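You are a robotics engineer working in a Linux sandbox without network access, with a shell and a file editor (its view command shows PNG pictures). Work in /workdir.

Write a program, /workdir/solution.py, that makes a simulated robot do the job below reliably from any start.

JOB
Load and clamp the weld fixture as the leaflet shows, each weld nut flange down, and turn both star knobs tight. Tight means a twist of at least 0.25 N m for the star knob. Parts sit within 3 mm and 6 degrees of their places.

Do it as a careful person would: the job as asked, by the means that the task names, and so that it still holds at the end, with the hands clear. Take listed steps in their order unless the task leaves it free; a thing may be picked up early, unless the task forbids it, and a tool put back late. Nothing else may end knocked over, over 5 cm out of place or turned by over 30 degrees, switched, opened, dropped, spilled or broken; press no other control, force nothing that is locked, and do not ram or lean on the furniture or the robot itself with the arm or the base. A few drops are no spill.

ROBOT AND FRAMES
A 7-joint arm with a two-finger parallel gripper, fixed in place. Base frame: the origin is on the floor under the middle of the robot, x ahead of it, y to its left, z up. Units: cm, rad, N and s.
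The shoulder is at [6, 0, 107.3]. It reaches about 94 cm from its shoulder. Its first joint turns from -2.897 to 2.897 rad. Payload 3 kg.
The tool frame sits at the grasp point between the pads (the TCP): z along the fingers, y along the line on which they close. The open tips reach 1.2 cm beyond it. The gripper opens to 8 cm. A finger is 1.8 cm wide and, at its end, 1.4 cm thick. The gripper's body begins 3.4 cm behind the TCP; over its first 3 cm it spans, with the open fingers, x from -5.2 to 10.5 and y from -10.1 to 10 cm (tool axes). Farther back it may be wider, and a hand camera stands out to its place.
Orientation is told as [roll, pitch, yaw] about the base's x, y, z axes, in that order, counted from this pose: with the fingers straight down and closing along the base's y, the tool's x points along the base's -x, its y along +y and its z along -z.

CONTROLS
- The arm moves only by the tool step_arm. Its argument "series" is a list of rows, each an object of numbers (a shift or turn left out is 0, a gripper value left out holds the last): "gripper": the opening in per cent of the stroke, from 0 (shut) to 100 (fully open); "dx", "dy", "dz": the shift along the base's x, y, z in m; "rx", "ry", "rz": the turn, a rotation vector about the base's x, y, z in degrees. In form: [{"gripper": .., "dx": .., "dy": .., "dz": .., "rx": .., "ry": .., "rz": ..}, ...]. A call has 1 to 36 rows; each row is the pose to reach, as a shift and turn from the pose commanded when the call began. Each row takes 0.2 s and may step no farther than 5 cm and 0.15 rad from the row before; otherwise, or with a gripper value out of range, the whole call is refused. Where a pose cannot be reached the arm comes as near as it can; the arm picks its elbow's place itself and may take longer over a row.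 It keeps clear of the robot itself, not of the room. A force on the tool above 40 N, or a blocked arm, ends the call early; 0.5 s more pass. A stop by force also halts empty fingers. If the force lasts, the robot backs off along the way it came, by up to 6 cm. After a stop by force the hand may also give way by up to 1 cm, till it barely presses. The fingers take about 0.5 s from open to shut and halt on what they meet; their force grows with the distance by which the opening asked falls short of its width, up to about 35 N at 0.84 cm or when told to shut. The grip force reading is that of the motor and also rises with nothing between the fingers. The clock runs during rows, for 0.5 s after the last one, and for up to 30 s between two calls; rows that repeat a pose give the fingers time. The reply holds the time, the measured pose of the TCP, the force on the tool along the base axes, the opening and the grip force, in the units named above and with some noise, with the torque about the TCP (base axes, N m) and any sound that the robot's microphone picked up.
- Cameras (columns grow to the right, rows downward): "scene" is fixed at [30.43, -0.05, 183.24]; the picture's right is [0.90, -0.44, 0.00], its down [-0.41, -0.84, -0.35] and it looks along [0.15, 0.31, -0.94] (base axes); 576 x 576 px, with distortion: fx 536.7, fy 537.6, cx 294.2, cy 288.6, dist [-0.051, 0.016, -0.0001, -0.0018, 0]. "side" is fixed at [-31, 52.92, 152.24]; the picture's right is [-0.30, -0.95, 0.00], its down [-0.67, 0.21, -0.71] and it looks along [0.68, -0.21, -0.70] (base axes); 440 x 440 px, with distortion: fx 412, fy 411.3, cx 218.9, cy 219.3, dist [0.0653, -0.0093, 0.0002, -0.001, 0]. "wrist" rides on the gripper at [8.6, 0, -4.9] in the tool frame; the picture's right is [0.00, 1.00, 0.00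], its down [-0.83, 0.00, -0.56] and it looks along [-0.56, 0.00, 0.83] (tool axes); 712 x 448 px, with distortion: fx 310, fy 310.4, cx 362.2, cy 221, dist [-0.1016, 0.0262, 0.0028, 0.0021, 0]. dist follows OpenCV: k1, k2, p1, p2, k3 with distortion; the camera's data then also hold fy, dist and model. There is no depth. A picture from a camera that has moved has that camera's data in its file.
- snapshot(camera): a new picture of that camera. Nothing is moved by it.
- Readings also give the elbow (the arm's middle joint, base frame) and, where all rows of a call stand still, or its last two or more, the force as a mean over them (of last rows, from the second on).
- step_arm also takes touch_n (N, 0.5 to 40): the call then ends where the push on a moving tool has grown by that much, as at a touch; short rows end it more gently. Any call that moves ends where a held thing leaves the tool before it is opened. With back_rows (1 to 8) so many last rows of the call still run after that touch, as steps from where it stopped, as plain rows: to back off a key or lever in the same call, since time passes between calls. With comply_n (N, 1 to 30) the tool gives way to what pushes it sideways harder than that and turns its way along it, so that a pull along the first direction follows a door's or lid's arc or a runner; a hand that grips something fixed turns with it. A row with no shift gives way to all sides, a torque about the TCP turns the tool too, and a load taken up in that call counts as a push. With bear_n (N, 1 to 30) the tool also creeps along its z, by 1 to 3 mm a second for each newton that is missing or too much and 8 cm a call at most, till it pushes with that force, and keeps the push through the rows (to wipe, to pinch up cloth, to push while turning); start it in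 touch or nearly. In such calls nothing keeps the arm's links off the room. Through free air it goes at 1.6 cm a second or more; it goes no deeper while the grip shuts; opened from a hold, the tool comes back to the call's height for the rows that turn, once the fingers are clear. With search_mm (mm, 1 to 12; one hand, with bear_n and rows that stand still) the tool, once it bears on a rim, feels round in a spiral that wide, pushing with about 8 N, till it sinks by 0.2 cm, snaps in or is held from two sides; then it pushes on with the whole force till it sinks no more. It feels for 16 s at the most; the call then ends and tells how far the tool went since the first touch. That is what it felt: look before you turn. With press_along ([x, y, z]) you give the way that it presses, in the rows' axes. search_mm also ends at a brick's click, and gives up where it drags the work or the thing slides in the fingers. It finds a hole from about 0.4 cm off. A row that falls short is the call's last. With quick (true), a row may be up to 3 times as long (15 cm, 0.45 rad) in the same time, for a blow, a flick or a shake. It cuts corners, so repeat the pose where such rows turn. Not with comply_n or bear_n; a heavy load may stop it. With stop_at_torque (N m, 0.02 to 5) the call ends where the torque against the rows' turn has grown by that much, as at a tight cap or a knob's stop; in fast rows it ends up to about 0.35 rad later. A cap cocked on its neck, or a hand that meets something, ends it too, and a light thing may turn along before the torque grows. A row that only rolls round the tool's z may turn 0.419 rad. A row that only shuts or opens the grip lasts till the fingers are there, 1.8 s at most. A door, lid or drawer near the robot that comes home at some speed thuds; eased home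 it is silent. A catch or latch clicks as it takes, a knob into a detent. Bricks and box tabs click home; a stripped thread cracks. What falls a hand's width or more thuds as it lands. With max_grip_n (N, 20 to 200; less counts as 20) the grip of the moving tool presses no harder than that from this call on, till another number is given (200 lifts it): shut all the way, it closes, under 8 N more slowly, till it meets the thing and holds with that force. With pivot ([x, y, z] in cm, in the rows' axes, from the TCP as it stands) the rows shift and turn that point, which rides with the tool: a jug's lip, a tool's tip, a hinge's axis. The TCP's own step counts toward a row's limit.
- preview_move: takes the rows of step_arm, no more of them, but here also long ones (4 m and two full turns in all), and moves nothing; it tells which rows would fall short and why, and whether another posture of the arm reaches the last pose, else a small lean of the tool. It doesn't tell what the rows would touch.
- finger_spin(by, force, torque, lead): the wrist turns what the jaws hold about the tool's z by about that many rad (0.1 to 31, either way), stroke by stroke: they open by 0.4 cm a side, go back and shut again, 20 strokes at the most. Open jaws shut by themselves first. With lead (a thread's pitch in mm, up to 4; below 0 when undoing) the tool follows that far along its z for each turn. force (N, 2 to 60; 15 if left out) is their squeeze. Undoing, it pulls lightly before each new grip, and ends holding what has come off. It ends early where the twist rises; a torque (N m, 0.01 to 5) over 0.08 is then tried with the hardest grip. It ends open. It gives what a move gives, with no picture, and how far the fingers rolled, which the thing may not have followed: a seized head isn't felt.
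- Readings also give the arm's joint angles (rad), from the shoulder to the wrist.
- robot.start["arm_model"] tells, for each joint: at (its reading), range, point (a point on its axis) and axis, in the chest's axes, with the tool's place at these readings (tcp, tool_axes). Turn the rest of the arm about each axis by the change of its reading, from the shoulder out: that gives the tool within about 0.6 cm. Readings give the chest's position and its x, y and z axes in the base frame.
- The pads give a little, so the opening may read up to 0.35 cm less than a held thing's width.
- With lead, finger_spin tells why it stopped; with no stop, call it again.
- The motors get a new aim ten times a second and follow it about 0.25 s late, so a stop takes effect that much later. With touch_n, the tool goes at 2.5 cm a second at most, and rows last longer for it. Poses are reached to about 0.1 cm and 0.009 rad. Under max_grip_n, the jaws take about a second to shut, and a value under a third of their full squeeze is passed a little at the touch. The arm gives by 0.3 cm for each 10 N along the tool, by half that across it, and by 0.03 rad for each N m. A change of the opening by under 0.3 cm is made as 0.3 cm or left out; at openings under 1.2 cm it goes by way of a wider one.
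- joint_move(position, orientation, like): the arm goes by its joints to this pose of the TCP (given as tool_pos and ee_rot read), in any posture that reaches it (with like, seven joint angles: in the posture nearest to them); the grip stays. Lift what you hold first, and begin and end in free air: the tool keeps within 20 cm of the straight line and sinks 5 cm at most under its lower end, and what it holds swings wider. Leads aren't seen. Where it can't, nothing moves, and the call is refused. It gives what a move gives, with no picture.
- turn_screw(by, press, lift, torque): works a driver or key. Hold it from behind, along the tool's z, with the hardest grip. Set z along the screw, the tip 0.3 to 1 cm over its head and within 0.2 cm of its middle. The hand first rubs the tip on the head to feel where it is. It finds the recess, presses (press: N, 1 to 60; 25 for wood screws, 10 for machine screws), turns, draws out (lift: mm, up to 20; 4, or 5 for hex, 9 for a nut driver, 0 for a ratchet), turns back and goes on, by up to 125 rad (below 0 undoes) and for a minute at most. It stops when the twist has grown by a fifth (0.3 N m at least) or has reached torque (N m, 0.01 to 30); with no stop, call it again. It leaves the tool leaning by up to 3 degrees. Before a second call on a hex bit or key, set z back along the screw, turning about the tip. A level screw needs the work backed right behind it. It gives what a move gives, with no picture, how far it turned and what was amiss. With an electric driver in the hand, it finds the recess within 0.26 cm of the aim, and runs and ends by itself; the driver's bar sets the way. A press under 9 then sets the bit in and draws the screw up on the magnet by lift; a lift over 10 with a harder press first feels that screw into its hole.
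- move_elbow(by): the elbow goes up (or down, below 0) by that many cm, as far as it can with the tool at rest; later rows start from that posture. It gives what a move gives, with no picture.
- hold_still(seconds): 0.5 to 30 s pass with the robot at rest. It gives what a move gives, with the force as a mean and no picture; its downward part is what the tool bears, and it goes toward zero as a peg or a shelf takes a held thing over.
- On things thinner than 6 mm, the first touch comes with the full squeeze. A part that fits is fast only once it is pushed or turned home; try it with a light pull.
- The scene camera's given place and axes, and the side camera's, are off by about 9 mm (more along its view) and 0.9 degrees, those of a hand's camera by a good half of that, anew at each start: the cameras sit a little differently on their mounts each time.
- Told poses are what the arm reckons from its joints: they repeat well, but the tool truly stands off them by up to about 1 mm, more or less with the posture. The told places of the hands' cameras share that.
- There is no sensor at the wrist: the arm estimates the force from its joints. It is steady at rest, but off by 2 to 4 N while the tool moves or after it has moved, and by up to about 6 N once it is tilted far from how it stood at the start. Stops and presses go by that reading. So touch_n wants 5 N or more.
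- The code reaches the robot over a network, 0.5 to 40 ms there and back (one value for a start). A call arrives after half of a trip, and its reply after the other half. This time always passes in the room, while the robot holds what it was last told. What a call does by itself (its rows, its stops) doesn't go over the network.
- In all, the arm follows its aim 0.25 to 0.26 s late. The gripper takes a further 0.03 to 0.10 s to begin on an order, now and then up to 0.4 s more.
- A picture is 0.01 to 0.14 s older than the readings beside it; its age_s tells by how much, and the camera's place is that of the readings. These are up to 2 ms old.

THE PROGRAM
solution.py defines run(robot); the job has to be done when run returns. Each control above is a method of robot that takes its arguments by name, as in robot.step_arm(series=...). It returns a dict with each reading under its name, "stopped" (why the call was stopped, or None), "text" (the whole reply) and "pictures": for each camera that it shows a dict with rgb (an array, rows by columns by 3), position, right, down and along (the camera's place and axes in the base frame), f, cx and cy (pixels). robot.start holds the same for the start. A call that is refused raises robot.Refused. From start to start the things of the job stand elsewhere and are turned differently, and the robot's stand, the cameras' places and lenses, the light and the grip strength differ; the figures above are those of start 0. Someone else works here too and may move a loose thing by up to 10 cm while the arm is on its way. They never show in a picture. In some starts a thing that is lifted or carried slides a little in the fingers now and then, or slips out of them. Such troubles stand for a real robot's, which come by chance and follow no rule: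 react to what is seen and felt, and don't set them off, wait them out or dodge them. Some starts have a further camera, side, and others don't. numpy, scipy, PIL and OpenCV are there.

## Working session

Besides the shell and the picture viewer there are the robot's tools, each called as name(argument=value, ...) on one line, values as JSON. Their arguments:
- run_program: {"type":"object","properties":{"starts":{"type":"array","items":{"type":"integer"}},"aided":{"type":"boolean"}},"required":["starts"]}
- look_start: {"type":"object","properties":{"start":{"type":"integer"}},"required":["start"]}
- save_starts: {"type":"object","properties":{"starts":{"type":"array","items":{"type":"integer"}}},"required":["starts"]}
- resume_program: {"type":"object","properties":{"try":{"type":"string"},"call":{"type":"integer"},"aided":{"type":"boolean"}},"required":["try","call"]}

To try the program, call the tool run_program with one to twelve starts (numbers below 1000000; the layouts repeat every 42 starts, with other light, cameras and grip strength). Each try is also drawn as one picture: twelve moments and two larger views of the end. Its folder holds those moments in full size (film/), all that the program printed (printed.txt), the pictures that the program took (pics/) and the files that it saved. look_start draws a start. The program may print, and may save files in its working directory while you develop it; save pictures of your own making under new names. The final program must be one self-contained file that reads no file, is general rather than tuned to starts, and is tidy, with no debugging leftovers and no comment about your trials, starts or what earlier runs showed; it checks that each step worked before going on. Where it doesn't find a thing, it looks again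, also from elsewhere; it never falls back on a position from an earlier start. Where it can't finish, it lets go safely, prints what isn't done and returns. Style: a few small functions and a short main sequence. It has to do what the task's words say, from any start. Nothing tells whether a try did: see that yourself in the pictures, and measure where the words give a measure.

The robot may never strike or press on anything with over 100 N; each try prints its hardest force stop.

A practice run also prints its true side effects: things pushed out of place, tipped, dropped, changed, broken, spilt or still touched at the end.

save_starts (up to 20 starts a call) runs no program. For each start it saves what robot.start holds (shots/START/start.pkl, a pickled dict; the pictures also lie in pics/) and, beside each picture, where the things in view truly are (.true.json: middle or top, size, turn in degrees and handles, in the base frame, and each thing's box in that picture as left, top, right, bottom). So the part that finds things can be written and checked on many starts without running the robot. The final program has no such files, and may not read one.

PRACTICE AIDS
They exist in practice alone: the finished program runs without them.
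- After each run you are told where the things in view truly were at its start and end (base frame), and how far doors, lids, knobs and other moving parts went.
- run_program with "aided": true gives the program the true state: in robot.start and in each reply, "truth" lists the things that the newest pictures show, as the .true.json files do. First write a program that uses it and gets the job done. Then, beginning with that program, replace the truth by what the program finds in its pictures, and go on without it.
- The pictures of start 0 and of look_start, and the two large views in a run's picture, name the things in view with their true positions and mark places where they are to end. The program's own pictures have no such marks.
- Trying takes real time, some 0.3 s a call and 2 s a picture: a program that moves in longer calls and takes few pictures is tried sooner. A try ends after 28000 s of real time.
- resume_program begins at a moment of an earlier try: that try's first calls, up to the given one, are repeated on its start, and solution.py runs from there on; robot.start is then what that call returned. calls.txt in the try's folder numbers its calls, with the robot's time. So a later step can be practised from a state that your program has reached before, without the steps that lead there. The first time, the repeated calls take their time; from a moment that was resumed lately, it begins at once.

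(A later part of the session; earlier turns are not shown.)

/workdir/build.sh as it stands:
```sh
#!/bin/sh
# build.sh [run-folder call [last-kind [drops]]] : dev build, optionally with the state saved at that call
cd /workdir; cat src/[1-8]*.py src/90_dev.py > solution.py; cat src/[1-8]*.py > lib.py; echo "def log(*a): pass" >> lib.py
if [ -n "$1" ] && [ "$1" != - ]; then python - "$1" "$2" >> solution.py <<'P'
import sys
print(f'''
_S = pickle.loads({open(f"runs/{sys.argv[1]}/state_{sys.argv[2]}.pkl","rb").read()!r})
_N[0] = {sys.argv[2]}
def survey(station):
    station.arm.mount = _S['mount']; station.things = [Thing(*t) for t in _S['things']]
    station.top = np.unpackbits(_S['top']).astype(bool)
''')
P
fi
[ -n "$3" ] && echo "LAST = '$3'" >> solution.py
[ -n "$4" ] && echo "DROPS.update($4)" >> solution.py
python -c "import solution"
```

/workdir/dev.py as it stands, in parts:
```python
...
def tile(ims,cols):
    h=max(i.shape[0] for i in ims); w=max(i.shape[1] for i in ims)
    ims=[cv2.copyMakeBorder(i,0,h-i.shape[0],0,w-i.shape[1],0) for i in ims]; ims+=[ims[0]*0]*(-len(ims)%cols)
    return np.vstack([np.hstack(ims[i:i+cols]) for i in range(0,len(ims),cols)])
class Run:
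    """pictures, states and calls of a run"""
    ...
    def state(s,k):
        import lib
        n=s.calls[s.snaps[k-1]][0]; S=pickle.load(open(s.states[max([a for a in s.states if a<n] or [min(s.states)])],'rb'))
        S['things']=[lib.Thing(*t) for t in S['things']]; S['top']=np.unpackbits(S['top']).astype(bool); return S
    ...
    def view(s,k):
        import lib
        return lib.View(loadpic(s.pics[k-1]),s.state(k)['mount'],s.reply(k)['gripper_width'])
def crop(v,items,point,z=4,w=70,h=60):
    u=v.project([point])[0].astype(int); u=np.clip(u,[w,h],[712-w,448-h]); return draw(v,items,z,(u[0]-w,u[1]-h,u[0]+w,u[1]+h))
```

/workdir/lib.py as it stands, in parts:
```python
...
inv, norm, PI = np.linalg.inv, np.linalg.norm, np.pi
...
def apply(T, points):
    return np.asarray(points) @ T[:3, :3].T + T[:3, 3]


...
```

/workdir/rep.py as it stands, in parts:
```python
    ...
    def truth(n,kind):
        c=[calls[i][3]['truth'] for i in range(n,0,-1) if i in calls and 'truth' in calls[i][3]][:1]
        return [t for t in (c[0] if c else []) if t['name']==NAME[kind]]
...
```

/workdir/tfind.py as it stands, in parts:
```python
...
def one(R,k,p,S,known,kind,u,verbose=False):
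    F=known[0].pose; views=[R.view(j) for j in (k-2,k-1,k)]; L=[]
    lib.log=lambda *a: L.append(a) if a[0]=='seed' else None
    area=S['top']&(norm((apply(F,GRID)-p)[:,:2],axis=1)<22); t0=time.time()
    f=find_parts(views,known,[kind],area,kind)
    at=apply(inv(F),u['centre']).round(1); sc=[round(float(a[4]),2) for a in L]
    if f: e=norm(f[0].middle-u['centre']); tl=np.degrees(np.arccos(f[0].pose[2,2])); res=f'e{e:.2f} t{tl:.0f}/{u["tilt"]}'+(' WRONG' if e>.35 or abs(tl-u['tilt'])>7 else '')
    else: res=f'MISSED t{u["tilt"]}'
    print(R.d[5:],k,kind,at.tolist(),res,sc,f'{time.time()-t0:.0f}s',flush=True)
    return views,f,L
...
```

```bash
cd /workdir && python rep.py 031 | cut -c1-900; cat dev.py | head -70
```

```text
## runs/031_start42 666/190 Stopped, because a strap could not be loaded. Not done: strap, strap, 

 31/12 pin: [13]DROP @-11,2; [16]saw pin 0.46 @-9,4,2.3 t97 m0; [16]! the pin is out of the hand's reach @-7,2,16; [19](no 0.43); [19]saw pin 0.45 @-10,2,2.2 t99 m0; [19](no 0.32); [19](no 0.43); [19]MISSING ['pin'] true[46.6, 45.0, 76.3] t100; [22](no 0.03); [22](no 0.27); [22](no 0.04); [22](no 0.05); [22](no 0.33); [22](no 0.02); [22](no 0.03); [22](no 0.10); [22](no 0.02); [22](no 0.10); [22](no 0.03); [22](no 0.01); [22](no 0.05); [22](no 0.10); [22](no 0.02); [22](no 0.10); [22](no 0.02); [22](no 0.03); [22](no 0.12); [22](no 0.10); [22](no 0.03); [22]MISSING ['pin']; [25]saw pin 0.58 @-9,3,2.4 t99 m0; [25]fetch up-0.2 c1.8; [29]saw pin 0.62 @-24,-4,0.9 t100 m0; [31]inhand 0.26 slid [-0.06, 0.02, -0.07, -7.07, 0.64];
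 98/32 pin: [32]fetch up-0.2 c2.3;
 128/39 block: [40]DROP @-4,-0; [43]saw block 0.85 @-2,-4,4.3 t67 m0; [43]fetch up0.4 c0.5;
 173/50 pillar: [51]DROP @-1,-2; [54](no 0.13); [54](no 0.43); [54]saw pillar 0.52 @13,-3,4.6 t106 m0 WRONG e0.63 t100; [54]fetch up-0.3 c0.6; [55]! the pillar jams between the jaws @-2,-3,5; [58]gone nut; [58]saw pillar 0.70 @-2,-14,1.0 t177 m0; [58]fetch up-1.0 c0.3;
 232/65 doubler: [66]DROP @-8,-1; [69]saw doubler 0.66 @-7,-10,1.3 t161 m0;
 262/72 doubler: [72]fetch up-0.9 c3.1; [73]! the doubler jams between the jaws @-5,-12,3; [76]saw doubler 0.75 @-7,-10,0.6 t180 m0; [76]fetch up-1.0 c2.5; [80]saw doubler 0.69 @-33,-9,2.1 t90 m0; [80]fetch up0.0 c0.3;
 319/87 nut: [88]DROP @-8,-1; [91]saw nut 0.77 @-10,-5,2.3 t104 m0; [91]fetch up-0.2 c0.6; [95]saw nut 0.70 @-27,-12,1.0 t91 m0;
 407/108 nut: [108]fetch up-0.0 c0.4;
 435/115 bracket: [116]DROP @7,-0; [119]saw bracket 0.50 @6,5,4.0 t109 m0; [119]fetch up-0.3 c0.5; [120]refit 0.2 s0.42; [120]! the way down to the bracket is blocked @7,5,8; [123]saw bracket 0.75 @6,5,4.0 t106 m0; [123]fetch up-0.3 c0.4;
 492/130 cleat: [131]DROP @-3,-6; [134]saw cleat 0.74 @5,-10,0.8 t168 m0;
 522/137 cleat: [137]fetch up-1.0 c3.1;
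 552/144 strap: [145]DROP @-5,5; [148]saw strap 0.95 @-6,5,2.0 t2 m0; [148]! the strap is out of the hand's reach @-0,4,16; [151]saw strap 0.94 @-6,5,2.0 t1 m0; [151]! the strap is out of the hand's reach @-1,4,18; [154]saw strap 0.94 @-6,5,2.0 t1 m0; [154]! the strap is out of the hand's reach @-1,4,18; [157]saw strap 0.93 @-6,5,1.9 t3 m0; [157]! the strap is out of the hand's reach @-1,4,18; [160]saw strap 0.95 @-6,5,2.0 t1 m0; [160]! the strap is out of the hand's reach @-1,4,18; [163]saw strap 0.92 @-6,5,2.0 t1 m0; [163]! the strap is out of the hand's reach @-1,4,18; [166]saw strap 0.95 @-6,5,2.0 t1 m0; [166]! the strap is out of the hand's reach @-1,4,18; [169]saw strap 0.94 @-6,5,2.0 t2 m0; [169]! the strap is out of the hand's reach @-1,4,18; [172]saw strap 0.94 @-6,5,2.0 t1 m0; [172]! the strap is out of the hand's reach @-1,4,18; [175]saw strap 0.94 @-6,5,2.0 t1 m0; [175]! the 
## runs/031_start43 815/267 Stopped, because a strap could not be loaded. Not done: strap, strap, 

 33/12 pin: [13]DROP @-9,2; [16]saw pin 0.61 @-15,4,4.0 t5 m0;
 75/22 block: [23]DROP @-2,-0; [26](no 0.34); [26](no 0.40); [26]saw block 0.68 @-1,9,2.9 t90 m0; [26]fetch up0.0 c0.8;
 120/33 pillar: [34]DROP @0,-1; [37](no 0.18); [37]saw pillar 0.58 @-0,4,4.1 t145 m0 WRONG e2.48 t38; [37]fetch up-0.8 c3.8; [38]refit 1.2 s0.37; [38]! the pillar is not where it was @10,-3,9; [41](no 0.16); [41](no 0.04); [41]saw pillar 0.63 @-15,3,4.5 t79 m0 WRONG e2.29 t38; [41]fetch up0.2 c0.8; [42]refit 6.3 s0.59; [42]! the pillar is not where it was @2,0,11; [45](no 0.41); [45]saw pillar 0.60 @-7,3,4.1 t148 m0 WRONG e1.55 t38; [45]fetch up-0.8 c3.5; [46]refit 4.3 s0.28; [46]! the pillar is not where it was @10,-3,9; [49](no 0.04); [49]saw pillar 0.58 @-15,3,4.5 t79 m0 WRONG e2.32 t38; [49]fetch up0.2 c0.7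; [50]refit 2.6 s0.71; [50]! the pillar is not where it was @2,0,11; [53](no 0.05); [53](no 0.17); [53](no 0.04); [53](no 0.41); [53](no 0.27); [53](no 0.05); [53](no 0.04); [53](no 0.33); [53]saw pillar 0.73 @1,3,5.4 t38 m0; [53]fetch up0.8 c2.1; [58]refit 4.8 s0.79; [58]! the pil
 212/64 doubler: [65]DROP @-7,-2; [68](no 0.36); [68](no 0.41); [68]MISSING ['doubler'] true[65.5, 6.4, 78.4] t43; [71](no 0.04); [71](no 0.27); [71](no 0.28); [71](no 0.10); [71](no 0.05); [71](no 0.02); [71]saw doubler 0.74 @-6,1,3.2 t50 m0 WRONG e2.23 t43; [71]fetch up0.6 c0.9; [72]refit 0.7 s0.29; [72]! the doubler is not where it was @-7,3,10; [75](no 0.02); [75](no 0.09); [75]MISSING ['doubler'] true[65.5, 6.4, 78.4] t43; [78](no 0.06); [78](no 0.08); [78](no 0.21); [78](no 0.07); [78](no 0.04); [78](no 0.08); [78](no 0.28); [78](no 0.06); [78](no 0.11); [78](no 0.07); [78](no 0.05); [78](no 0.23); [78](no 0.25); [78](no 0.10); [78]MISSING ['doubler']; [81](no 0.21); [81](no 0.03); [81](no 0.35); [81](no 0.02); [81](no 0.42); [81]MISSING ['doubler']; [84](no 0.08); [84]MISSING ['doubler']; [87](no 0.07); [87](no 0.06); [87](no 0.07); [87](no 0.02); [87]saw doubler 0.64 @-6,4,4.2 t1
 472/163 nut: [164]DROP @-8,-1; [167]MISSING ['nut']; [176]saw nut 0.73 @-21,-24,1.1 t92 m0;
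 560/189 nut: [189]fetch up-0.0 c0.5;
 590/196 bracket: [197]DROP @3,-1; [200]saw bracket 0.77 @-2,-9,1.4 t165 m0; [200]fetch up-1.0 c3.0;
 638/207 cleat: [208]DROP @-1,-8; [211]saw cleat 0.79 @-2,-10,1.7 t91 m0;
 668/214 cleat: [214]fetch up-0.0 c0.2;
 698/221 strap: [222]DROP @-9,3; [225]saw strap 0.94 @-8,5,2.0 t178 m0; [225]! the strap is out of the hand's reach @-5,3,16; [228]saw strap 0.92 @-7,5,2.0 t179 m0; [228]! the strap is out of the hand's reach @-3,5,18; [231]saw strap 0.94 @-7,5,2.0 t177 m0; [231]! the strap is out of the hand's reach @-3,5,18; [234]saw strap 0.95 @-7,5,2.0 t177 m0; [234]! the strap is out of the hand's reach @-3,5,18; [237]saw strap 0.94 @-7,5,2.0 t178 m0; [237]! the strap is out of the hand's reach @-3,5,18; [240]saw strap 0.93 @-7,5,2.0 t179 m0; [240]! the strap is out of the hand's reach @-3,5,18; [243]saw strap 0.93 @-7,5,2.0 t179 m0; [243]! the strap is out of the hand's reach @-3,5,18; [246]saw strap 0.94 @-7,5,2.0 t178 m0; [246]! the strap is out of the hand's reach @-3,5,18; [249]saw strap 0.94 @-7,5,1.9 t177 m0; [249]! the strap is out of the hand's reach @-3,5,18; [252]saw strap 0.94 @-7,5,2.0 
## runs/031_start44 147/53 Stopped, because a pin is not to be found. Not done: pin, block, pilla

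 32/12 pin: [13]DROP @-12,-0; [16](no 0.10); [16](no 0.08); [16](no 0.10); [16]saw pin 0.70 @-11,-8,1.0 t106 m0;
 63/19 pin: [23]gone pin; [23]saw pillar 0.85 @-19,-12,2.0 t18 m0; [23](no 0.03); [23]MISSING ['pin'] true[20.3, 41.2, 74.9] t100; [26](no 0.05); [26](no 0.03); [26]MISSING ['pin'] true[20.3, 41.2, 74.9] t100; [29](no 0.03); [29](no 0.05); [29]MISSING ['pin']; [32](no 0.10); [32](no 0.07); [32](no 0.05); [32](no 0.06); [32](no 0.07); [32](no 0.02); [32](no 0.06); [32](no 0.03); [32](no 0.04); [32](no 0.03); [32](no 0.07); [32](no 0.02); [32](no 0.04); [32](no 0.03); [32](no 0.02); [32]MISSING ['pin']; [35](no 0.06); [35](no 0.05); [35](no 0.06); [35](no 0.04); [35]MISSING ['pin']; [38](no 0.05); [38](no 0.04); [38](no 0.05); [38](no 0.10); [38](no 0.03); [38](no 0.01); [38](no 0.03); [38]MISSING ['pin']; [41](no 0.02); [41](no 0.03); [41](no 0.02); [41](no 0.05); [41](no 0.02); [41](no 0.03); [41]MISSING ['pin']; [44](no 0.04); [44](no 0.08); [44]MISSING ['pin']; [47](no 0.06); [47](no 0
## runs/031_start45 352/106 Stopped, because a doubler could not be loaded. Not done: doubler, dou

 32/12 pin: [13]DROP @-11,-2; [16]saw pin 0.62 @-25,-10,0.9 t101 m0; [17]! a move stopped in row @-20,-1,12; [20]saw pin 0.55 @-21,2,0.9 t102 m0; [20]fetch up-0.2 c1.7; [24]saw pin 0.60 @-33,-4,0.8 t101 m0; [24]fetch up-0.2 c2.2;
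 110/31 pin: [31]fetch up-0.2 c2.4; [37]inhand 0.45 slid [-0.01, 0.0, -0.09, 0.42, 0.64];
 141/38 block: [39]DROP @-5,-3; [42]saw block 0.75 @-13,-12,1.5 t91 m0; [42]fetch up-0.0 c0.1;
 186/49 pillar: [50]DROP @1,-3; [53](no 0.11); [53](no 0.10); [53](no 0.05); [53]saw pillar 0.72 @-7,-11,3.2 t25 m0; [53]fetch up0.9 c0.8;
 237/60 doubler: [61]DROP @-7,0; [64]saw doubler 0.55 @-4,6,2.1 t178 m0; [64]! the doubler is out of the hand's reach @-2,1,16; [67]saw doubler 0.51 @-5,6,1.7 t177 m0 WRONG e0.50 t180; [67]! the doubler is out of the hand's reach @-1,7,18; [70]saw doubler 0.48 @-5,6,1.6 t175 m0 WRONG e0.56 t180; [70]! the doubler is out of the hand's reach @-1,7,18; [73]saw doubler 0.50 @-5,6,1.0 t8 m0 WRONG e1.15 t180; [73]! the doubler is out of the hand's reach @-1,7,18; [76]saw doubler 0.51 @-5,6,1.0 t8 m0 WRONG e1.10 t180; [76]! the doubler is out of the hand's reach @-1,7,17; [79]saw doubler 0.48 @-5,6,1.0 t9 m0 WRONG e1.06 t180; [79]! the doubler is out of the hand's reach @-1,7,17; [82]saw doubler 0.51 @-5,6,1.1 t7 m0 WRONG e1.05 t180; [82]! the doubler is out of the hand's reach @-1,7,17; [85]saw doubler 0.47 @-5,6,1.0 t2 m0 WRONG e1.09 t180; [85]! the doubler is out of the hand's reach @-1,7,17
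## runs/031_start46 984/201 The fixture is loaded and both knobs are tight.

 29/12 pin: [13]DROP @-9,-1; [16]gone doubler; [16]saw pin 0.73 @-21,-3,0.9 t103 m0;
 57/19 pin: [19]fetch up-0.2 c1.3; [23]saw pin 0.69 @-22,-9,0.9 t99 m0; [23]fetch up-0.2 c1.9; [27]saw pin 0.70 @-26,-15,0.8 t100 m0; [27]fetch up-0.2 c2.2; [28]! a move stopped in row @-33,-18,7; [31]saw pin 0.68 @-29,-14,0.9 t102 m0; [31]fetch up-0.2 c1.9;
 140/38 block: [43]DROP @-5,1; [46]saw block 0.77 @-10,12,1.5 t90 m0; [46]fetch up-0.0 c1.4; [47]grip 4.25/3.94;
 205/53 pillar: [54]DROP @0,-0; [57](no 0.03); [57](no 0.24); [57]saw pillar 0.83 @-10,-3,1.5 t176 m0 WRONG e1.77 t0; [57]fetch up-1.0 c0.9; [58]refit 0.6 s0.88; [58]! a move stopped in row @-2,-1,15; [61]saw pillar 0.53 @-11,-3,2.3 t4 m0 WRONG e1.16 t0; [61]fetch up1.0 c0.4; [62]refit 0.5 s0.61; [62]grip 5.58/3.56;
 274/68 doubler: [69]! the doubler didn't come up @-39,3,7; [73]DROP @-8,-0; [76]saw doubler 0.70 @-9,-11,0.7 t179 m0; [76]fetch up-1.0 c2.3; [80]saw doubler 0.81 @-23,-10,2.0 t90 m0;
 353/87 doubler: [87]fetch up0.0 c0.1;
 386/94 nut: [95]DROP @-10,2; [98]saw nut 0.92 @-10,3,4.7 t1 m0; [98]fetch up1.0 c0.5;
 468/114 bracket: [119]DROP @2,0; [122]saw bracket 0.85 @2,5,3.5 t90 m0; [122]fetch up0.0 c0.3;
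 529/129 cleat: [130]DROP @-2,-4; [133]saw cleat 0.85 @-3,-10,0.9 t138 m0; [134]! a move stopped in row @25,4,10;
 574/140 cleat: [140]fetch up-0.7 c2.8;
 608/147 strap: [148]DROP @-11,3; [151]saw strap 0.95 @-10,5,3.9 t142 m0; [151]fetch up-0.8 c3.5; [152]! a move stopped in row @-14,-7,11; [155]saw strap 0.46 @-18,-5,2.1 t40 m0 WRONG e0.35 t18; [155]fetch up0.8 c4.7; [156]refit 0.6 s0.44; [156]! the way down to the strap is blocked @-13,-6,4; [159](no 0.36); [159]saw strap 0.92 @-13,-4,2.3 t19 m0; [159]fetch up0.9 c1.5;
 700/169 knob: [170]! the knob didn't come up @20,3,7; [173]saw knob 0.69 @19,7,1.8 t89 m0; [174]DROP @-12,3; [177]saw knob 0.69 @-7,13,1.8 t90 m0 WRONG e28.60 t90; [177]fetch up0.0 c3.7; [178]grip 3.35/3.62; [181]saw knob 0.92 @-30,-10,1.0 t0 m0 WRONG e51.05 t90; [183]! aborted for a test @-13,4,13; [186]saw knob 0.91 @-16,5,7.2 t2 m0 WRONG e32.73 t90; [186]! aborted for a test @-13,4,13; [189]saw knob 0.91 @-16,5,6.9 t1 m0 WRONG e32.68 t90; [189]stroke 12 0.52; [189]stroke 13 0.04;
 862/190 knob: [190]fetch up0.0 c0.1; [194]saw knob 0.79 @29,-1,1.7 t71 m0; [194]fetch up0.3 c0.6;
import json,cv2,numpy as np,pickle,glob,os
def loadpic(path):
    p=json.load(open(path[:-4]+'.json')); p['rgb']=cv2.imread(path)[...,::-1]; return p
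def draw(view,items,z=2,roi=None):
    x0,y0,x1,y1=roi or (0,0,view.rgb.shape[1],view.rgb.shape[0])
    im=cv2.resize(view.rgb[y0:y1,x0:x1].astype(np.uint8),None,fx=z,fy=z,interpolation=cv2.INTER_CUBIC)[...,::-1].copy()
    for shape,T,*txt in items:
        P=view.edges(shape,T)[0]
        if not len(P): continue
        uv=(view.project(P)-[x0,y0]+.5)*z-.5
        for q in uv: cv2.circle(im,(int(round(q[0])),int(round(q[1]))),int(z>2),(255,0,255),-1)
        if txt: cv2.putText(im,txt[0],(int(uv[:,0].min()),int(uv[:,1].min())-3),0,.5,(0,255,255))
    return im
def tile(ims,cols):
    h=max(i.shape[0] for i in ims); w=max(i.shape[1] for i in ims)
    ims=[cv2.copyMakeBorder(i,0,h-i.shape[0],0,w-i.shape[1],0) for i in ims]; ims+=[ims[0]*0]*(-len(ims)%cols)
    return np.vstack([np.hstack(ims[i:i+cols]) for i in range(0,len(ims),cols)])
class Run:
    """pictures, states and calls of a run"""
    def __init__(s,name):
        s.d=glob.glob(f'runs/{name}')[0]; s.calls=pickle.load(open(s.d+'/calls.pkl','rb'))
        s.pics=[f for f in sorted(glob.glob(s.d+'/pics/*_wrist.png'),key=lambda f:int(os.path.basename(f).split('_')[0])) if '/000_' not in f]
        s.snaps=[i for i,c in enumerate(s.calls) if c[1]=='snapshot']; s.pics=s.pics[-len(s.snaps):]
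        s.states={int(f.split('_')[-1][:-4]):f for f in glob.glob(s.d+'/state_*.pkl')}
        s.log=open(s.d+'/log.txt').read().splitlines()
    def state(s,k):
        import lib
        n=s.calls[s.snaps[k-1]][0]; S=pickle.load(open(s.states[max([a for a in s.states if a<n] or [min(s.states)])],'rb'))
        S['things']=[lib.Thing(*t) for t in S['things']]; S['top']=np.unpackbits(S['top']).astype(bool); return S
    def reply(s,k):
        return [c[3] for c in s.calls[:s.snaps[k-1]] if 'gripper_width' in c[3]][-1]
    def truth(s,k):
        return [c[3]['truth'] for c in s.calls[:s.snaps[k-1]+1] if 'truth' in c[3]][-1]
    def view(s,k):
        import lib
        return lib.View(loadpic(s.pics[k-1]),s.state(k)['mount'],s.reply(k)['gripper_width'])
def crop(v,items,point,z=4,w=70,h=60):
    u=v.project([point])[0].astype(int); u=np.clip(u,[w,h],[712-w,448-h]); return draw(v,items,z,(u[0]-w,u[1]-h,u[0]+w,u[1]+h))
```

```bash
cd /workdir && python - <<'E'
from tfind import *
ims=[]
for run,k,pt in (('031_start42',148,(-6,5,2)),('031_start43',225,(-8,5,2)),('031_start45',64,(-4,6,2)),('031_start44',23,(-19,-12,2))):
    R=Run(run); S=R.state(k); F=S['things'][0].pose
    for j in (k-2,k-1,k):
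        ims.append(crop(R.view(j),[],apply(F,pt),z=2,w=130,h=90))
cv2.imwrite('v/a.png',tile(ims,3))
E
```

```text
(no output)
```

View /workdir/v/a.png

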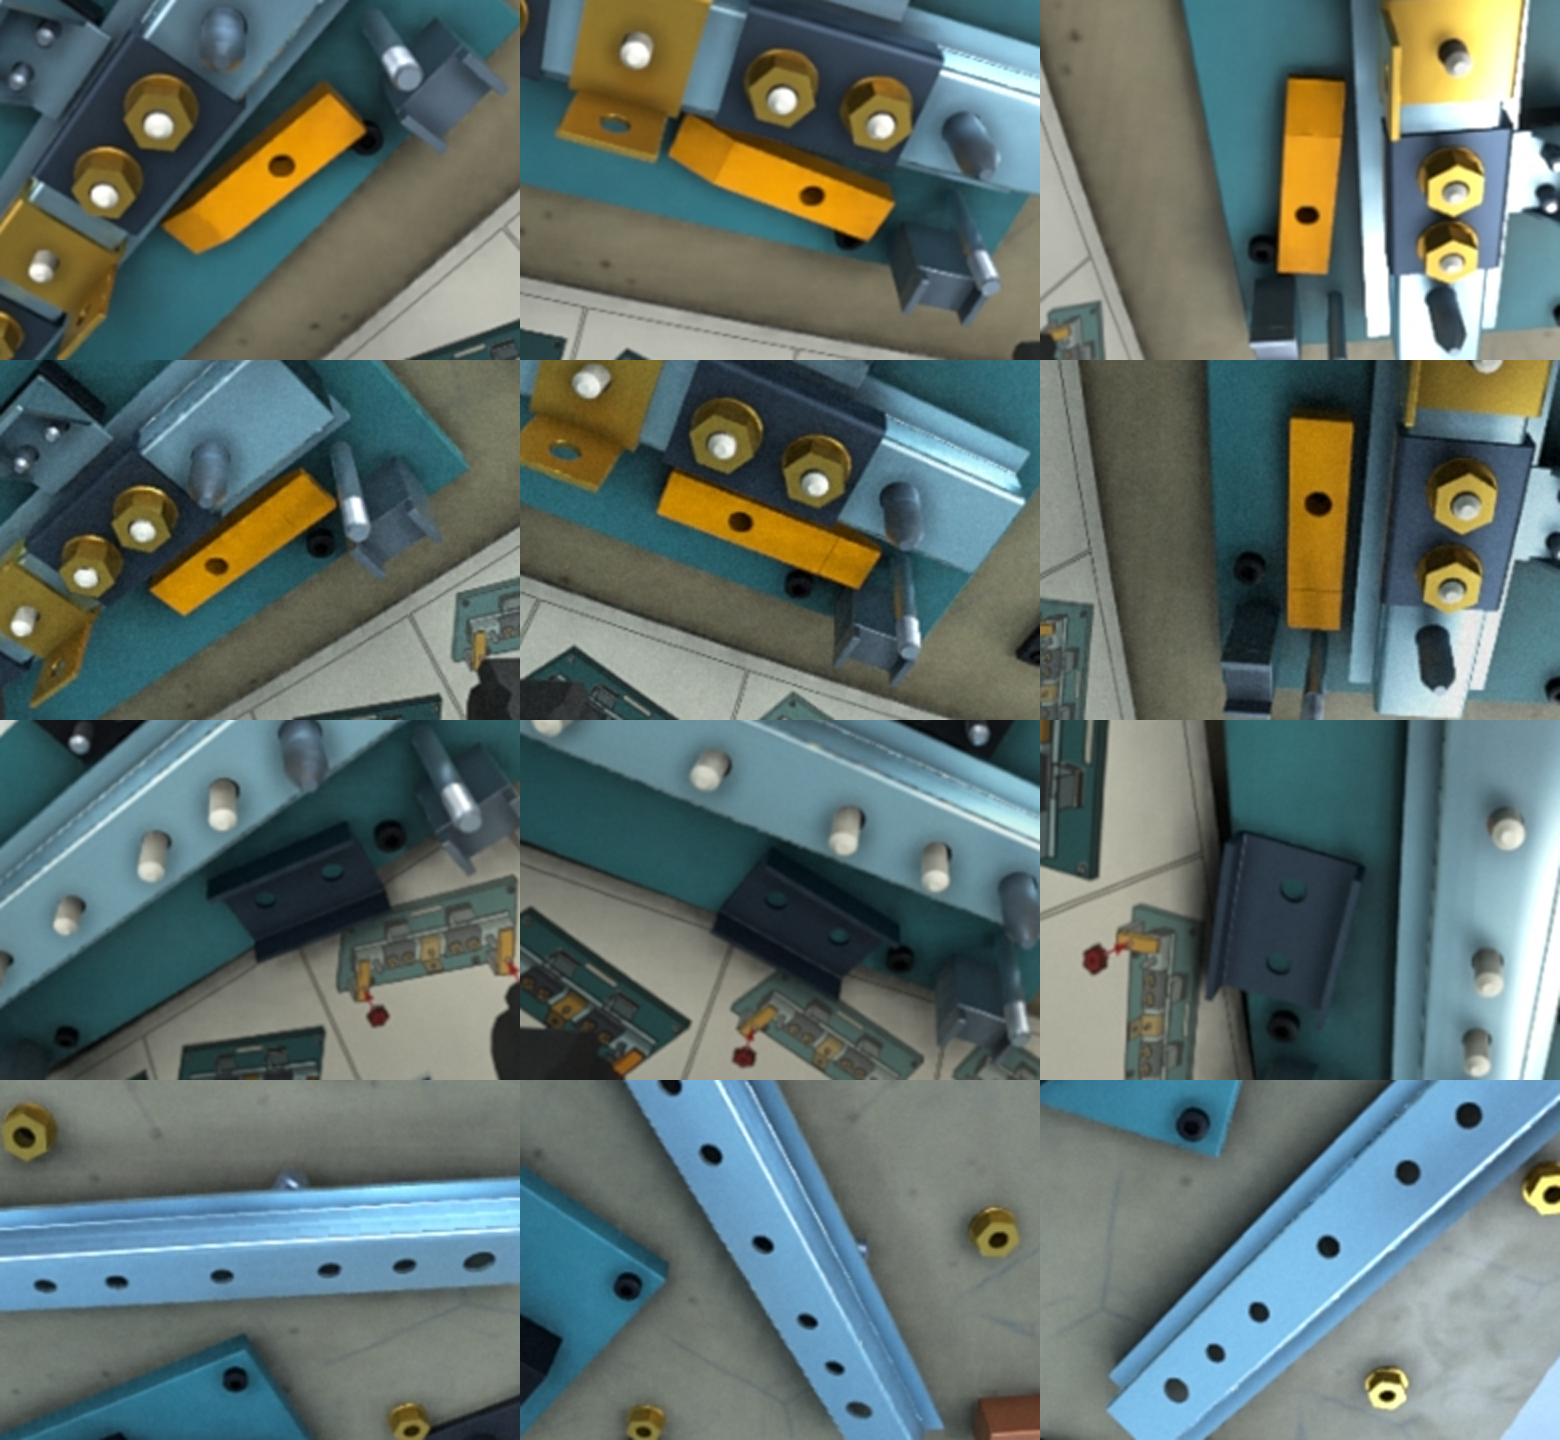

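```bash
cd /workdir && sed -n '/^32\//,/^9[0-9]\//p' runs/031_start44/log.txt | cut -c1-200 | head -40; python - <<'E'
from tfind import *
R=Run('031_start44')
for k in range(12,25):
    F=R.state(13)['things'][0].pose
    print(k,[(t['name'][:5],apply(inv(F),t['centre']).round(1).tolist(),t['tilt']) for t in R.truth(k) if t['name'] in('pilot pin','hinge pillar')])
E
```

```text
32/12 seed steel [-7.93 -11.90 0.60] pillar 0.78 [29.61 33.43 74.97] 0.36
32/12 seed steel [-39.85 -3.42 0.60] doubler 0.83 [13.08 61.94 74.65] 0.27
32/12 seed steel [-39.72 12.15 0.60] doubler 0.79 [23.94 72.92 74.70] 0.04
32/12 seed steel [14.45 -10.21 0.60] cleat 0.80 [46.29 19.24 75.22] 0.38
32/12 seed steel [23.60 -8.30 0.60] cleat 0.77 [54.72 13.86 75.18] 0.05
32/12 seed steel [-32.00 -2.80 0.60] pin 0.78 [18.82 57.19 76.50] 0.01
32/12 seed brass [-12.95 12.49 0.60] bracket 0.78 [43.16 53.86 75.90] 0.17
32/12 seed brass [45.77 -11.53 0.60] strap 0.87 [67.80 -4.23 74.57] 0.15
32/12 seed brass [29.24 2.34 0.60] strap 0.83 [65.94 17.48 74.64] 0.06
32/12 seed brass [-13.09 -20.80 0.60] nut 0.80 [19.54 30.95 74.50] 0.00
32/12 seed brass [-21.09 2.00 0.60] nut 0.79 [30.15 52.71 74.46] 0.04
32/12 seed brass [-25.56 9.91 0.60] nut 0.80 [32.50 61.66 74.47] 0.02
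32/12 seed brass [-26.00 -18.60 0.60] nut 0.83 [12.15 41.62 74.49] 0.01
32/12 seed copper [-36.37 -11.33 0.60] block 0.77 [9.80 54.00 75.99] 0.06
32/12 seed red [16.91 15.17 0.60] knob 0.92 [65.68 34.94 75.07] 0.00
32/12 seed red [38.62 -1.32 0.60] knob 0.92 [69.62 8.26 75.02] 0.02
32/12 seed steel [-31.87 -19.73 1.80] pin 0.77 [7.10 44.97 76.49] 0.03
32/12 mount [0.18 -0.21 0.16] [-0.09 0.45 0.27] F [43.61 36.43 74.02] 12 missing []
32/12 ===== pin t 47.30 q [0.07 0.05 0.09 2.22 -0.17 1.08 -0.53]
34/13 refit [-0.03 -0.04 0.03] [0.02 -0.07 0.00] 0.78 lean 0.00
37/13 grip 1.12 1.16 41.20
40/13 note dropped on purpose pin [-11.83 -0.06 11.68]
40/13 SETBACK dropped on purpose 90.80 [-11.84 -0.06 11.65] 8.00 None
48/16 seed steel [-10.40 -14.00 3.20] pin 0.10 [27.21 35.32 76.50] 0.01
48/16 seed steel [-12.80 -13.60 3.20] pin 0.08 [25.70 37.47 76.49] 0.03
48/16 seed steel [-15.20 -13.20 3.20] pin 0.10 [24.64 38.95 76.49] 0.02
48/16 seed steel [-10.80 -8.40 3.20] pin 0.70 [29.70 38.26 74.98] 105.65
48/16 review [35.20 44.77 74.00] missing []
51/17 refit [-0.02 -0.09 0.01] [0.00 0.03 -0.00] 0.80 lean 0.00
54/17 grip 1.12 1.16 41.10
58/18 inhand [-0.03 0.03 0.01] 0.75 [-0.09 0.03 0.03] -0.52 0.84 [-0.05 0.00 0.96]
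58/18 fixture [0.13 0.07 -0.05] room 0.20
59/18 insert [-0.10 0.06 1.68] 1.12 stopped in row 23: the force on the tool changed by as much as was ask
60/18 search [-0.15 -0.03 -0.05] 1.12 141.20 stopped in row 3: it sank and bears again, or is held from t
63/19 check [0.07 -0.05 0.02] [0.11 -0.05 -19.89] 0.73
63/19 ===== pin t 143.00 q [0.58 0.36 0.36 2.29 -0.26 0.52 -1.20]
63/19 fetch pillar [-7.76 -12.03 0.01] 1.00 0.17 [0.00 -0.00 -1.00] 0.70
65/20 refit [0.02 -0.08 0.03] [-0.16 -0.25 0.42] 0.85 lean 0.00
68/20 grip 3.59 3.56 40.90
71/20 set down [-17.60 -13.60 1.64] [0.00 0.00 -1.00] 0.81 [0.01 0.04 1.52] stopped in row 7: the force on the tool changed by
12 [('hinge', [-7.8, -12.1, 0.9], 0), ('pilot', [-32.3, -3.0, 2.5], 0), ('pilot', [-31.9, -19.9, 2.5], 0)]
13 [('hinge', [-7.8, -12.1, 0.9], 0), ('pilot', [-32.3, -3.0, 2.5], 0), ('pilot', [-31.9, -19.9, 2.5], 0)]
14 [('hinge', [-7.8, -12.2, 0.9], 0), ('pilot', [-11.2, -8.7, 1.0], 105), ('pilot', [-31.9, -19.9, 2.5], 0)]
15 [('hinge', [-7.8, -12.2, 0.9], 0), ('pilot', [-11.2, -8.7, 1.0], 105), ('pilot', [-31.9, -19.9, 2.5], 0)]
16 [('hinge', [-7.8, -12.2, 0.9], 0), ('pilot', [-11.2, -8.7, 1.0], 105), ('pilot', [-31.9, -19.9, 2.5], 0)]
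17 [('hinge', [-7.8, -12.2, 0.9], 0), ('pilot', [-11.2, -8.7, 1.0], 105), ('pilot', [-31.9, -19.9, 2.5], 0)]
18 [('hinge', [-7.8, -12.2, 0.9], 0), ('pilot', [-11.2, -8.7, 1.0], 105), ('pilot', [-10.2, 0.0, 10.7], 0)]
19 [('hinge', [-7.8, -12.2, 0.9], 0), ('pilot', [-11.2, -8.7, 1.0], 105), ('pilot', [-10.4, -0.1, 4.3], 0)]
20 [('hinge', [-7.8, -12.2, 0.9], 0), ('pilot', [-11.2, -8.7, 1.0], 105), ('pilot', [-10.4, -0.1, 4.3], 0)]
21 [('hinge', [-17.7, -13.1, 2.0], 18), ('pilot', [-19.8, -13.1, 0.9], 100), ('pilot', [-10.4, -0.1, 4.3], 0)]
22 [('hinge', [-17.7, -13.1, 2.0], 18), ('pilot', [-19.8, -13.1, 0.9], 100), ('pilot', [-10.4, -0.1, 4.3], 0)]
23 [('hinge', [-17.7, -13.1, 2.0], 18), ('pilot', [-19.8, -13.1, 0.9], 100), ('pilot', [-10.4, -0.1, 4.3], 0)]
24 [('hinge', [-17.7, -13.1, 2.0], 18), ('pilot', [-19.8, -13.1, 0.9], 100), ('pilot', [-10.4, -0.1, 4.3], 0)]
```

```bash
cd /workdir && for r in $(ls runs | cut -c1-3 | sort -u); do echo -n "$r:$(cat runs/${r}_*/log.txt 2>/dev/null | grep -c 'dropped on purpose [a-z]')/$(cat runs/${r}_*/log.txt 2>/dev/null| grep -c ' review ') "; done; echo; sed -i 's/f=find_parts(views,known,\[kind\],area,kind)/f=find_parts(views,known,[kind],area,True)/' tfind.py; python rep.py 027 028 029 | grep -a -v '^##' | grep -a -E 'slipped|sits oddly|saw ' | cut -c1-260
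```

```text
002:0/0 005:0/0 006:0/0 007:0/0 008:0/0 009:0/0 010:0/0 011:0/0 012:0/7 013:0/21 014:0/20 015:0/51 016:0/0 017:0/0 018:0/0 019:0/3 020:23/60 021:0/2 022:0/1 023:12/58 024:0/68 025:0/7 026:0/3 027:0/37 028:0/39 029:0/51 030:0/2 031:30/173 
 54/18 block: [19]! the arm was stopped on its way @-8,5,11; [22]saw block 0.76 @-9,4,2.9 t89 m0; [22]fetch up0.0 c2.3; [23]grip 1.62/3.94; [24]untwist [2.86 0.61 -2.20 2.52 0.58 1.12 0.52] [36.48 27.30 103.13]; [24]untwisted [0.71 -0.19 0.01 2.27 0.04 1.08 0.
 213/61 knob: [62]! the knob didn't come up @22,-20,7; [65]saw knob 0.85 @17,-16,1.0 t179 m0 WRONG e26.52 t0;
 318/68 knob: [68]fetch up-1.0 c0.9; [72]saw knob 0.73 @32,-13,1.8 t90 m0 WRONG e47.90 t0; [72]fetch up0.0 c0.4; [76]saw knob 0.88 @31,-18,1.0 t0 m0 WRONG e49.23 t0; [77]refit 0.5 s0.0; [77]! the knob is not where it was @31,-19,7; [80]saw knob 0.92 @41,-16,1.
 99/30 nut: [35]! the nut doesn't sit in its place @-7,-0,17; [38]saw nut 0.79 @-7,-1,5.0 t1 m0;
 71/21 pillar: [22]refit 0.9 s0.38; [25]saw pillar 0.84 @12,-18,1.5 t12 m0; [25]fetch up1.0 c0.3; [26]! the way down to the pillar is blocked @9,-20,4; [29]gone nut; [29]saw pillar 0.78 @10,-18,1.6 t13 m0; [29]MISSING ['nut'] true[32.1, -18.6, 75.6] t13; [29]f
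 40/15 pin: [16]refit 0.4 s0.63; [16]! the pin didn't come up @-46,0,9; [19]saw pin 0.69 @-50,1,0.9 t99 m0; [19]fetch up-0.2 c0.6; [23]saw pin 0.69 @-32,-14,0.9 t99 m0; [23]fetch up-0.1 c0.1; [27]saw pin 0.67 @-27,-18,0.9 t100 m0; [27]fetch up-0.2 c0.6; [31]sa
 42/15 pin: [16]! the pin didn't come up @-29,24,9; [19]saw pin 0.54 @-26,23,0.8 t101 m0; [19]fetch up-0.2 c0.7; [23]saw pin 0.66 @-48,-13,0.8 t101 m0; [23]fetch up-0.2 c1.6; [29]inhand 0.37 slid [0.24, 0.05, 0.02, -1.83, 0.65];
 44/15 pin: [16]! the pin didn't come up @8,13,9; [19]saw pin 0.55 @12,13,0.9 t101 m0; [19]fetch up-0.2 c3.5; [20]refit 0.1 s0.48; [23]saw pin 0.61 @21,1,0.9 t103 m0; [23]fetch up-0.2 c2.1;
 249/65 cleat: [66]! a move stopped in row @2,-8,10; [69]saw cleat 0.81 @3,-11,1.7 t90 m0;
 280/72 cleat: [72]fetch up-0.0 c0.6; [73]refit 0.7 s0.02; [73]! the cleat is not where it was @4,-11,8; [76]saw cleat 0.80 @13,-15,1.7 t90 m0; [76]fetch up-0.0 c0.2;
 69/21 pillar: [22]! a move stopped in row @-14,-10,8; [26]! a move stopped in row @-1,-1,10; [29](no 0.06); [29]saw pillar 0.67 @3,-9,2.5 t33 m0; [29]! the pillar is out of the hand's reach @3,-2,16; [32](no 0.06); [32](no 0.10); [32](no 0.12); [32]saw pillar
 415/114 strap: [115]! the strap didn't come up @39,-10,7; [118]saw strap 0.91 @38,-9,0.6 t179 m0; [118]fetch up-1.0 c1.3;
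 54/18 block: [20]! the block slipped out @-0,0,8; [23]saw block 0.87 @0,0,3.4 t2 m0;
 136/38 nut: [39]! the nut didn't come up @-20,11,6; [42]saw nut 0.78 @-17,12,0.5 t179 m0;
 187/51 nut: [51]fetch up-1.0 c2.5; [55]saw nut 0.64 @-33,-10,0.9 t103 m0; [55]fetch up-0.2 c1.7; [61]inhand 0.24 slid [-0.07, -0.01, 0.27, -0.91, 0.74];
 235/61 knob: [62]! the knob is not held square @19,-21,7; [65]saw knob 0.90 @19,-21,1.0 t0 m0 WRONG e16.68 t0;
 339/68 knob: [69]! a move stopped in row @36,-20,8; [72]saw knob 0.69 @36,-23,1.8 t89 m0; [72]fetch up0.0 c0.4;
```

```bash
cd /workdir && ./build.sh && export OMP_NUM_THREADS=1 OPENBLAS_NUM_THREADS=1 && (timeout 570 python tfind.py 031 > /tmp/base1.txt 2>&1 & timeout 570 python tfind.py 020 023 > /tmp/base2.txt 2>&1; wait); wc -l /tmp/base?.txt; grep -h -E 'WRONG|MISSED' /tmp/base?.txt | cut -c1-150
```

```text
  31 /tmp/base1.txt
  44 /tmp/base2.txt
  75 total
031_start42 54 pillar [-0.6, -2.9, 4.6] e24.59 t130/100 WRONG [0.13, 0.43, 0.39, 0.04, 0.12, 0.21, 0.02, 0.21, 0.17, 0.03, 0.07, 0.5] 115s
031_start43 37 pillar [0.3, -0.8, 5.4] e2.49 t145/38 WRONG [0.18, 0.58] 22s
031_start43 68 doubler [-6.4, -1.0, 4.4] MISSED t43 [0.36, 0.43] 22s
031_start43 107 doubler [-5.1, -1.0, 4.4] MISSED t43 [] 0s
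031_start43 120 doubler [-3.9, -1.3, 4.6] MISSED t54 [] 0s
031_start43 140 doubler [-4.4, -1.0, 4.4] MISSED t44 [0.06, 0.04] 21s
031_start43 147 doubler [-6.9, -1.6, 4.6] MISSED t58 [0.02] 10s
031_start44 23 pin [-19.8, -13.1, 0.9] MISSED t100 [0.05, 0.08, 0.03, 0.05, 0.04, 0.08, 0.08, 0.12, 0.07, 0.03, 0.05, 0.08, 0.08, 0.12, 0.07, 0.08, 0.
023_start18 53 pillar [0.7, -9.5, 2.1] e4.52 t13/13 WRONG [0.27, 0.52] 30s
023_start19 14 pin [-10.3, 4.9, 2.5] e1.06 t96/85 WRONG [0.55] 6s
```

```bash
cd /workdir && python - <<'E'
from tfind import *
ims=[]
for run,k,pt,w in (('031_start42',54,(0,-3,4),260),('031_start43',37,(0,-1,5),260),('031_start43',68,(-6,-1,4),130),('031_start43',140,(-5,-1,4),130)):
    R=Run(run); S=R.state(k); F=S['things'][0].pose
    for j in (k-2,k-1,k):
        ims.append(crop(R.view(j),[],apply(F,pt),z=260//w,w=w,h=int(w*.7)))
cv2.imwrite('v/a.png',tile(ims,3))
E
```

```text
(no output)
```

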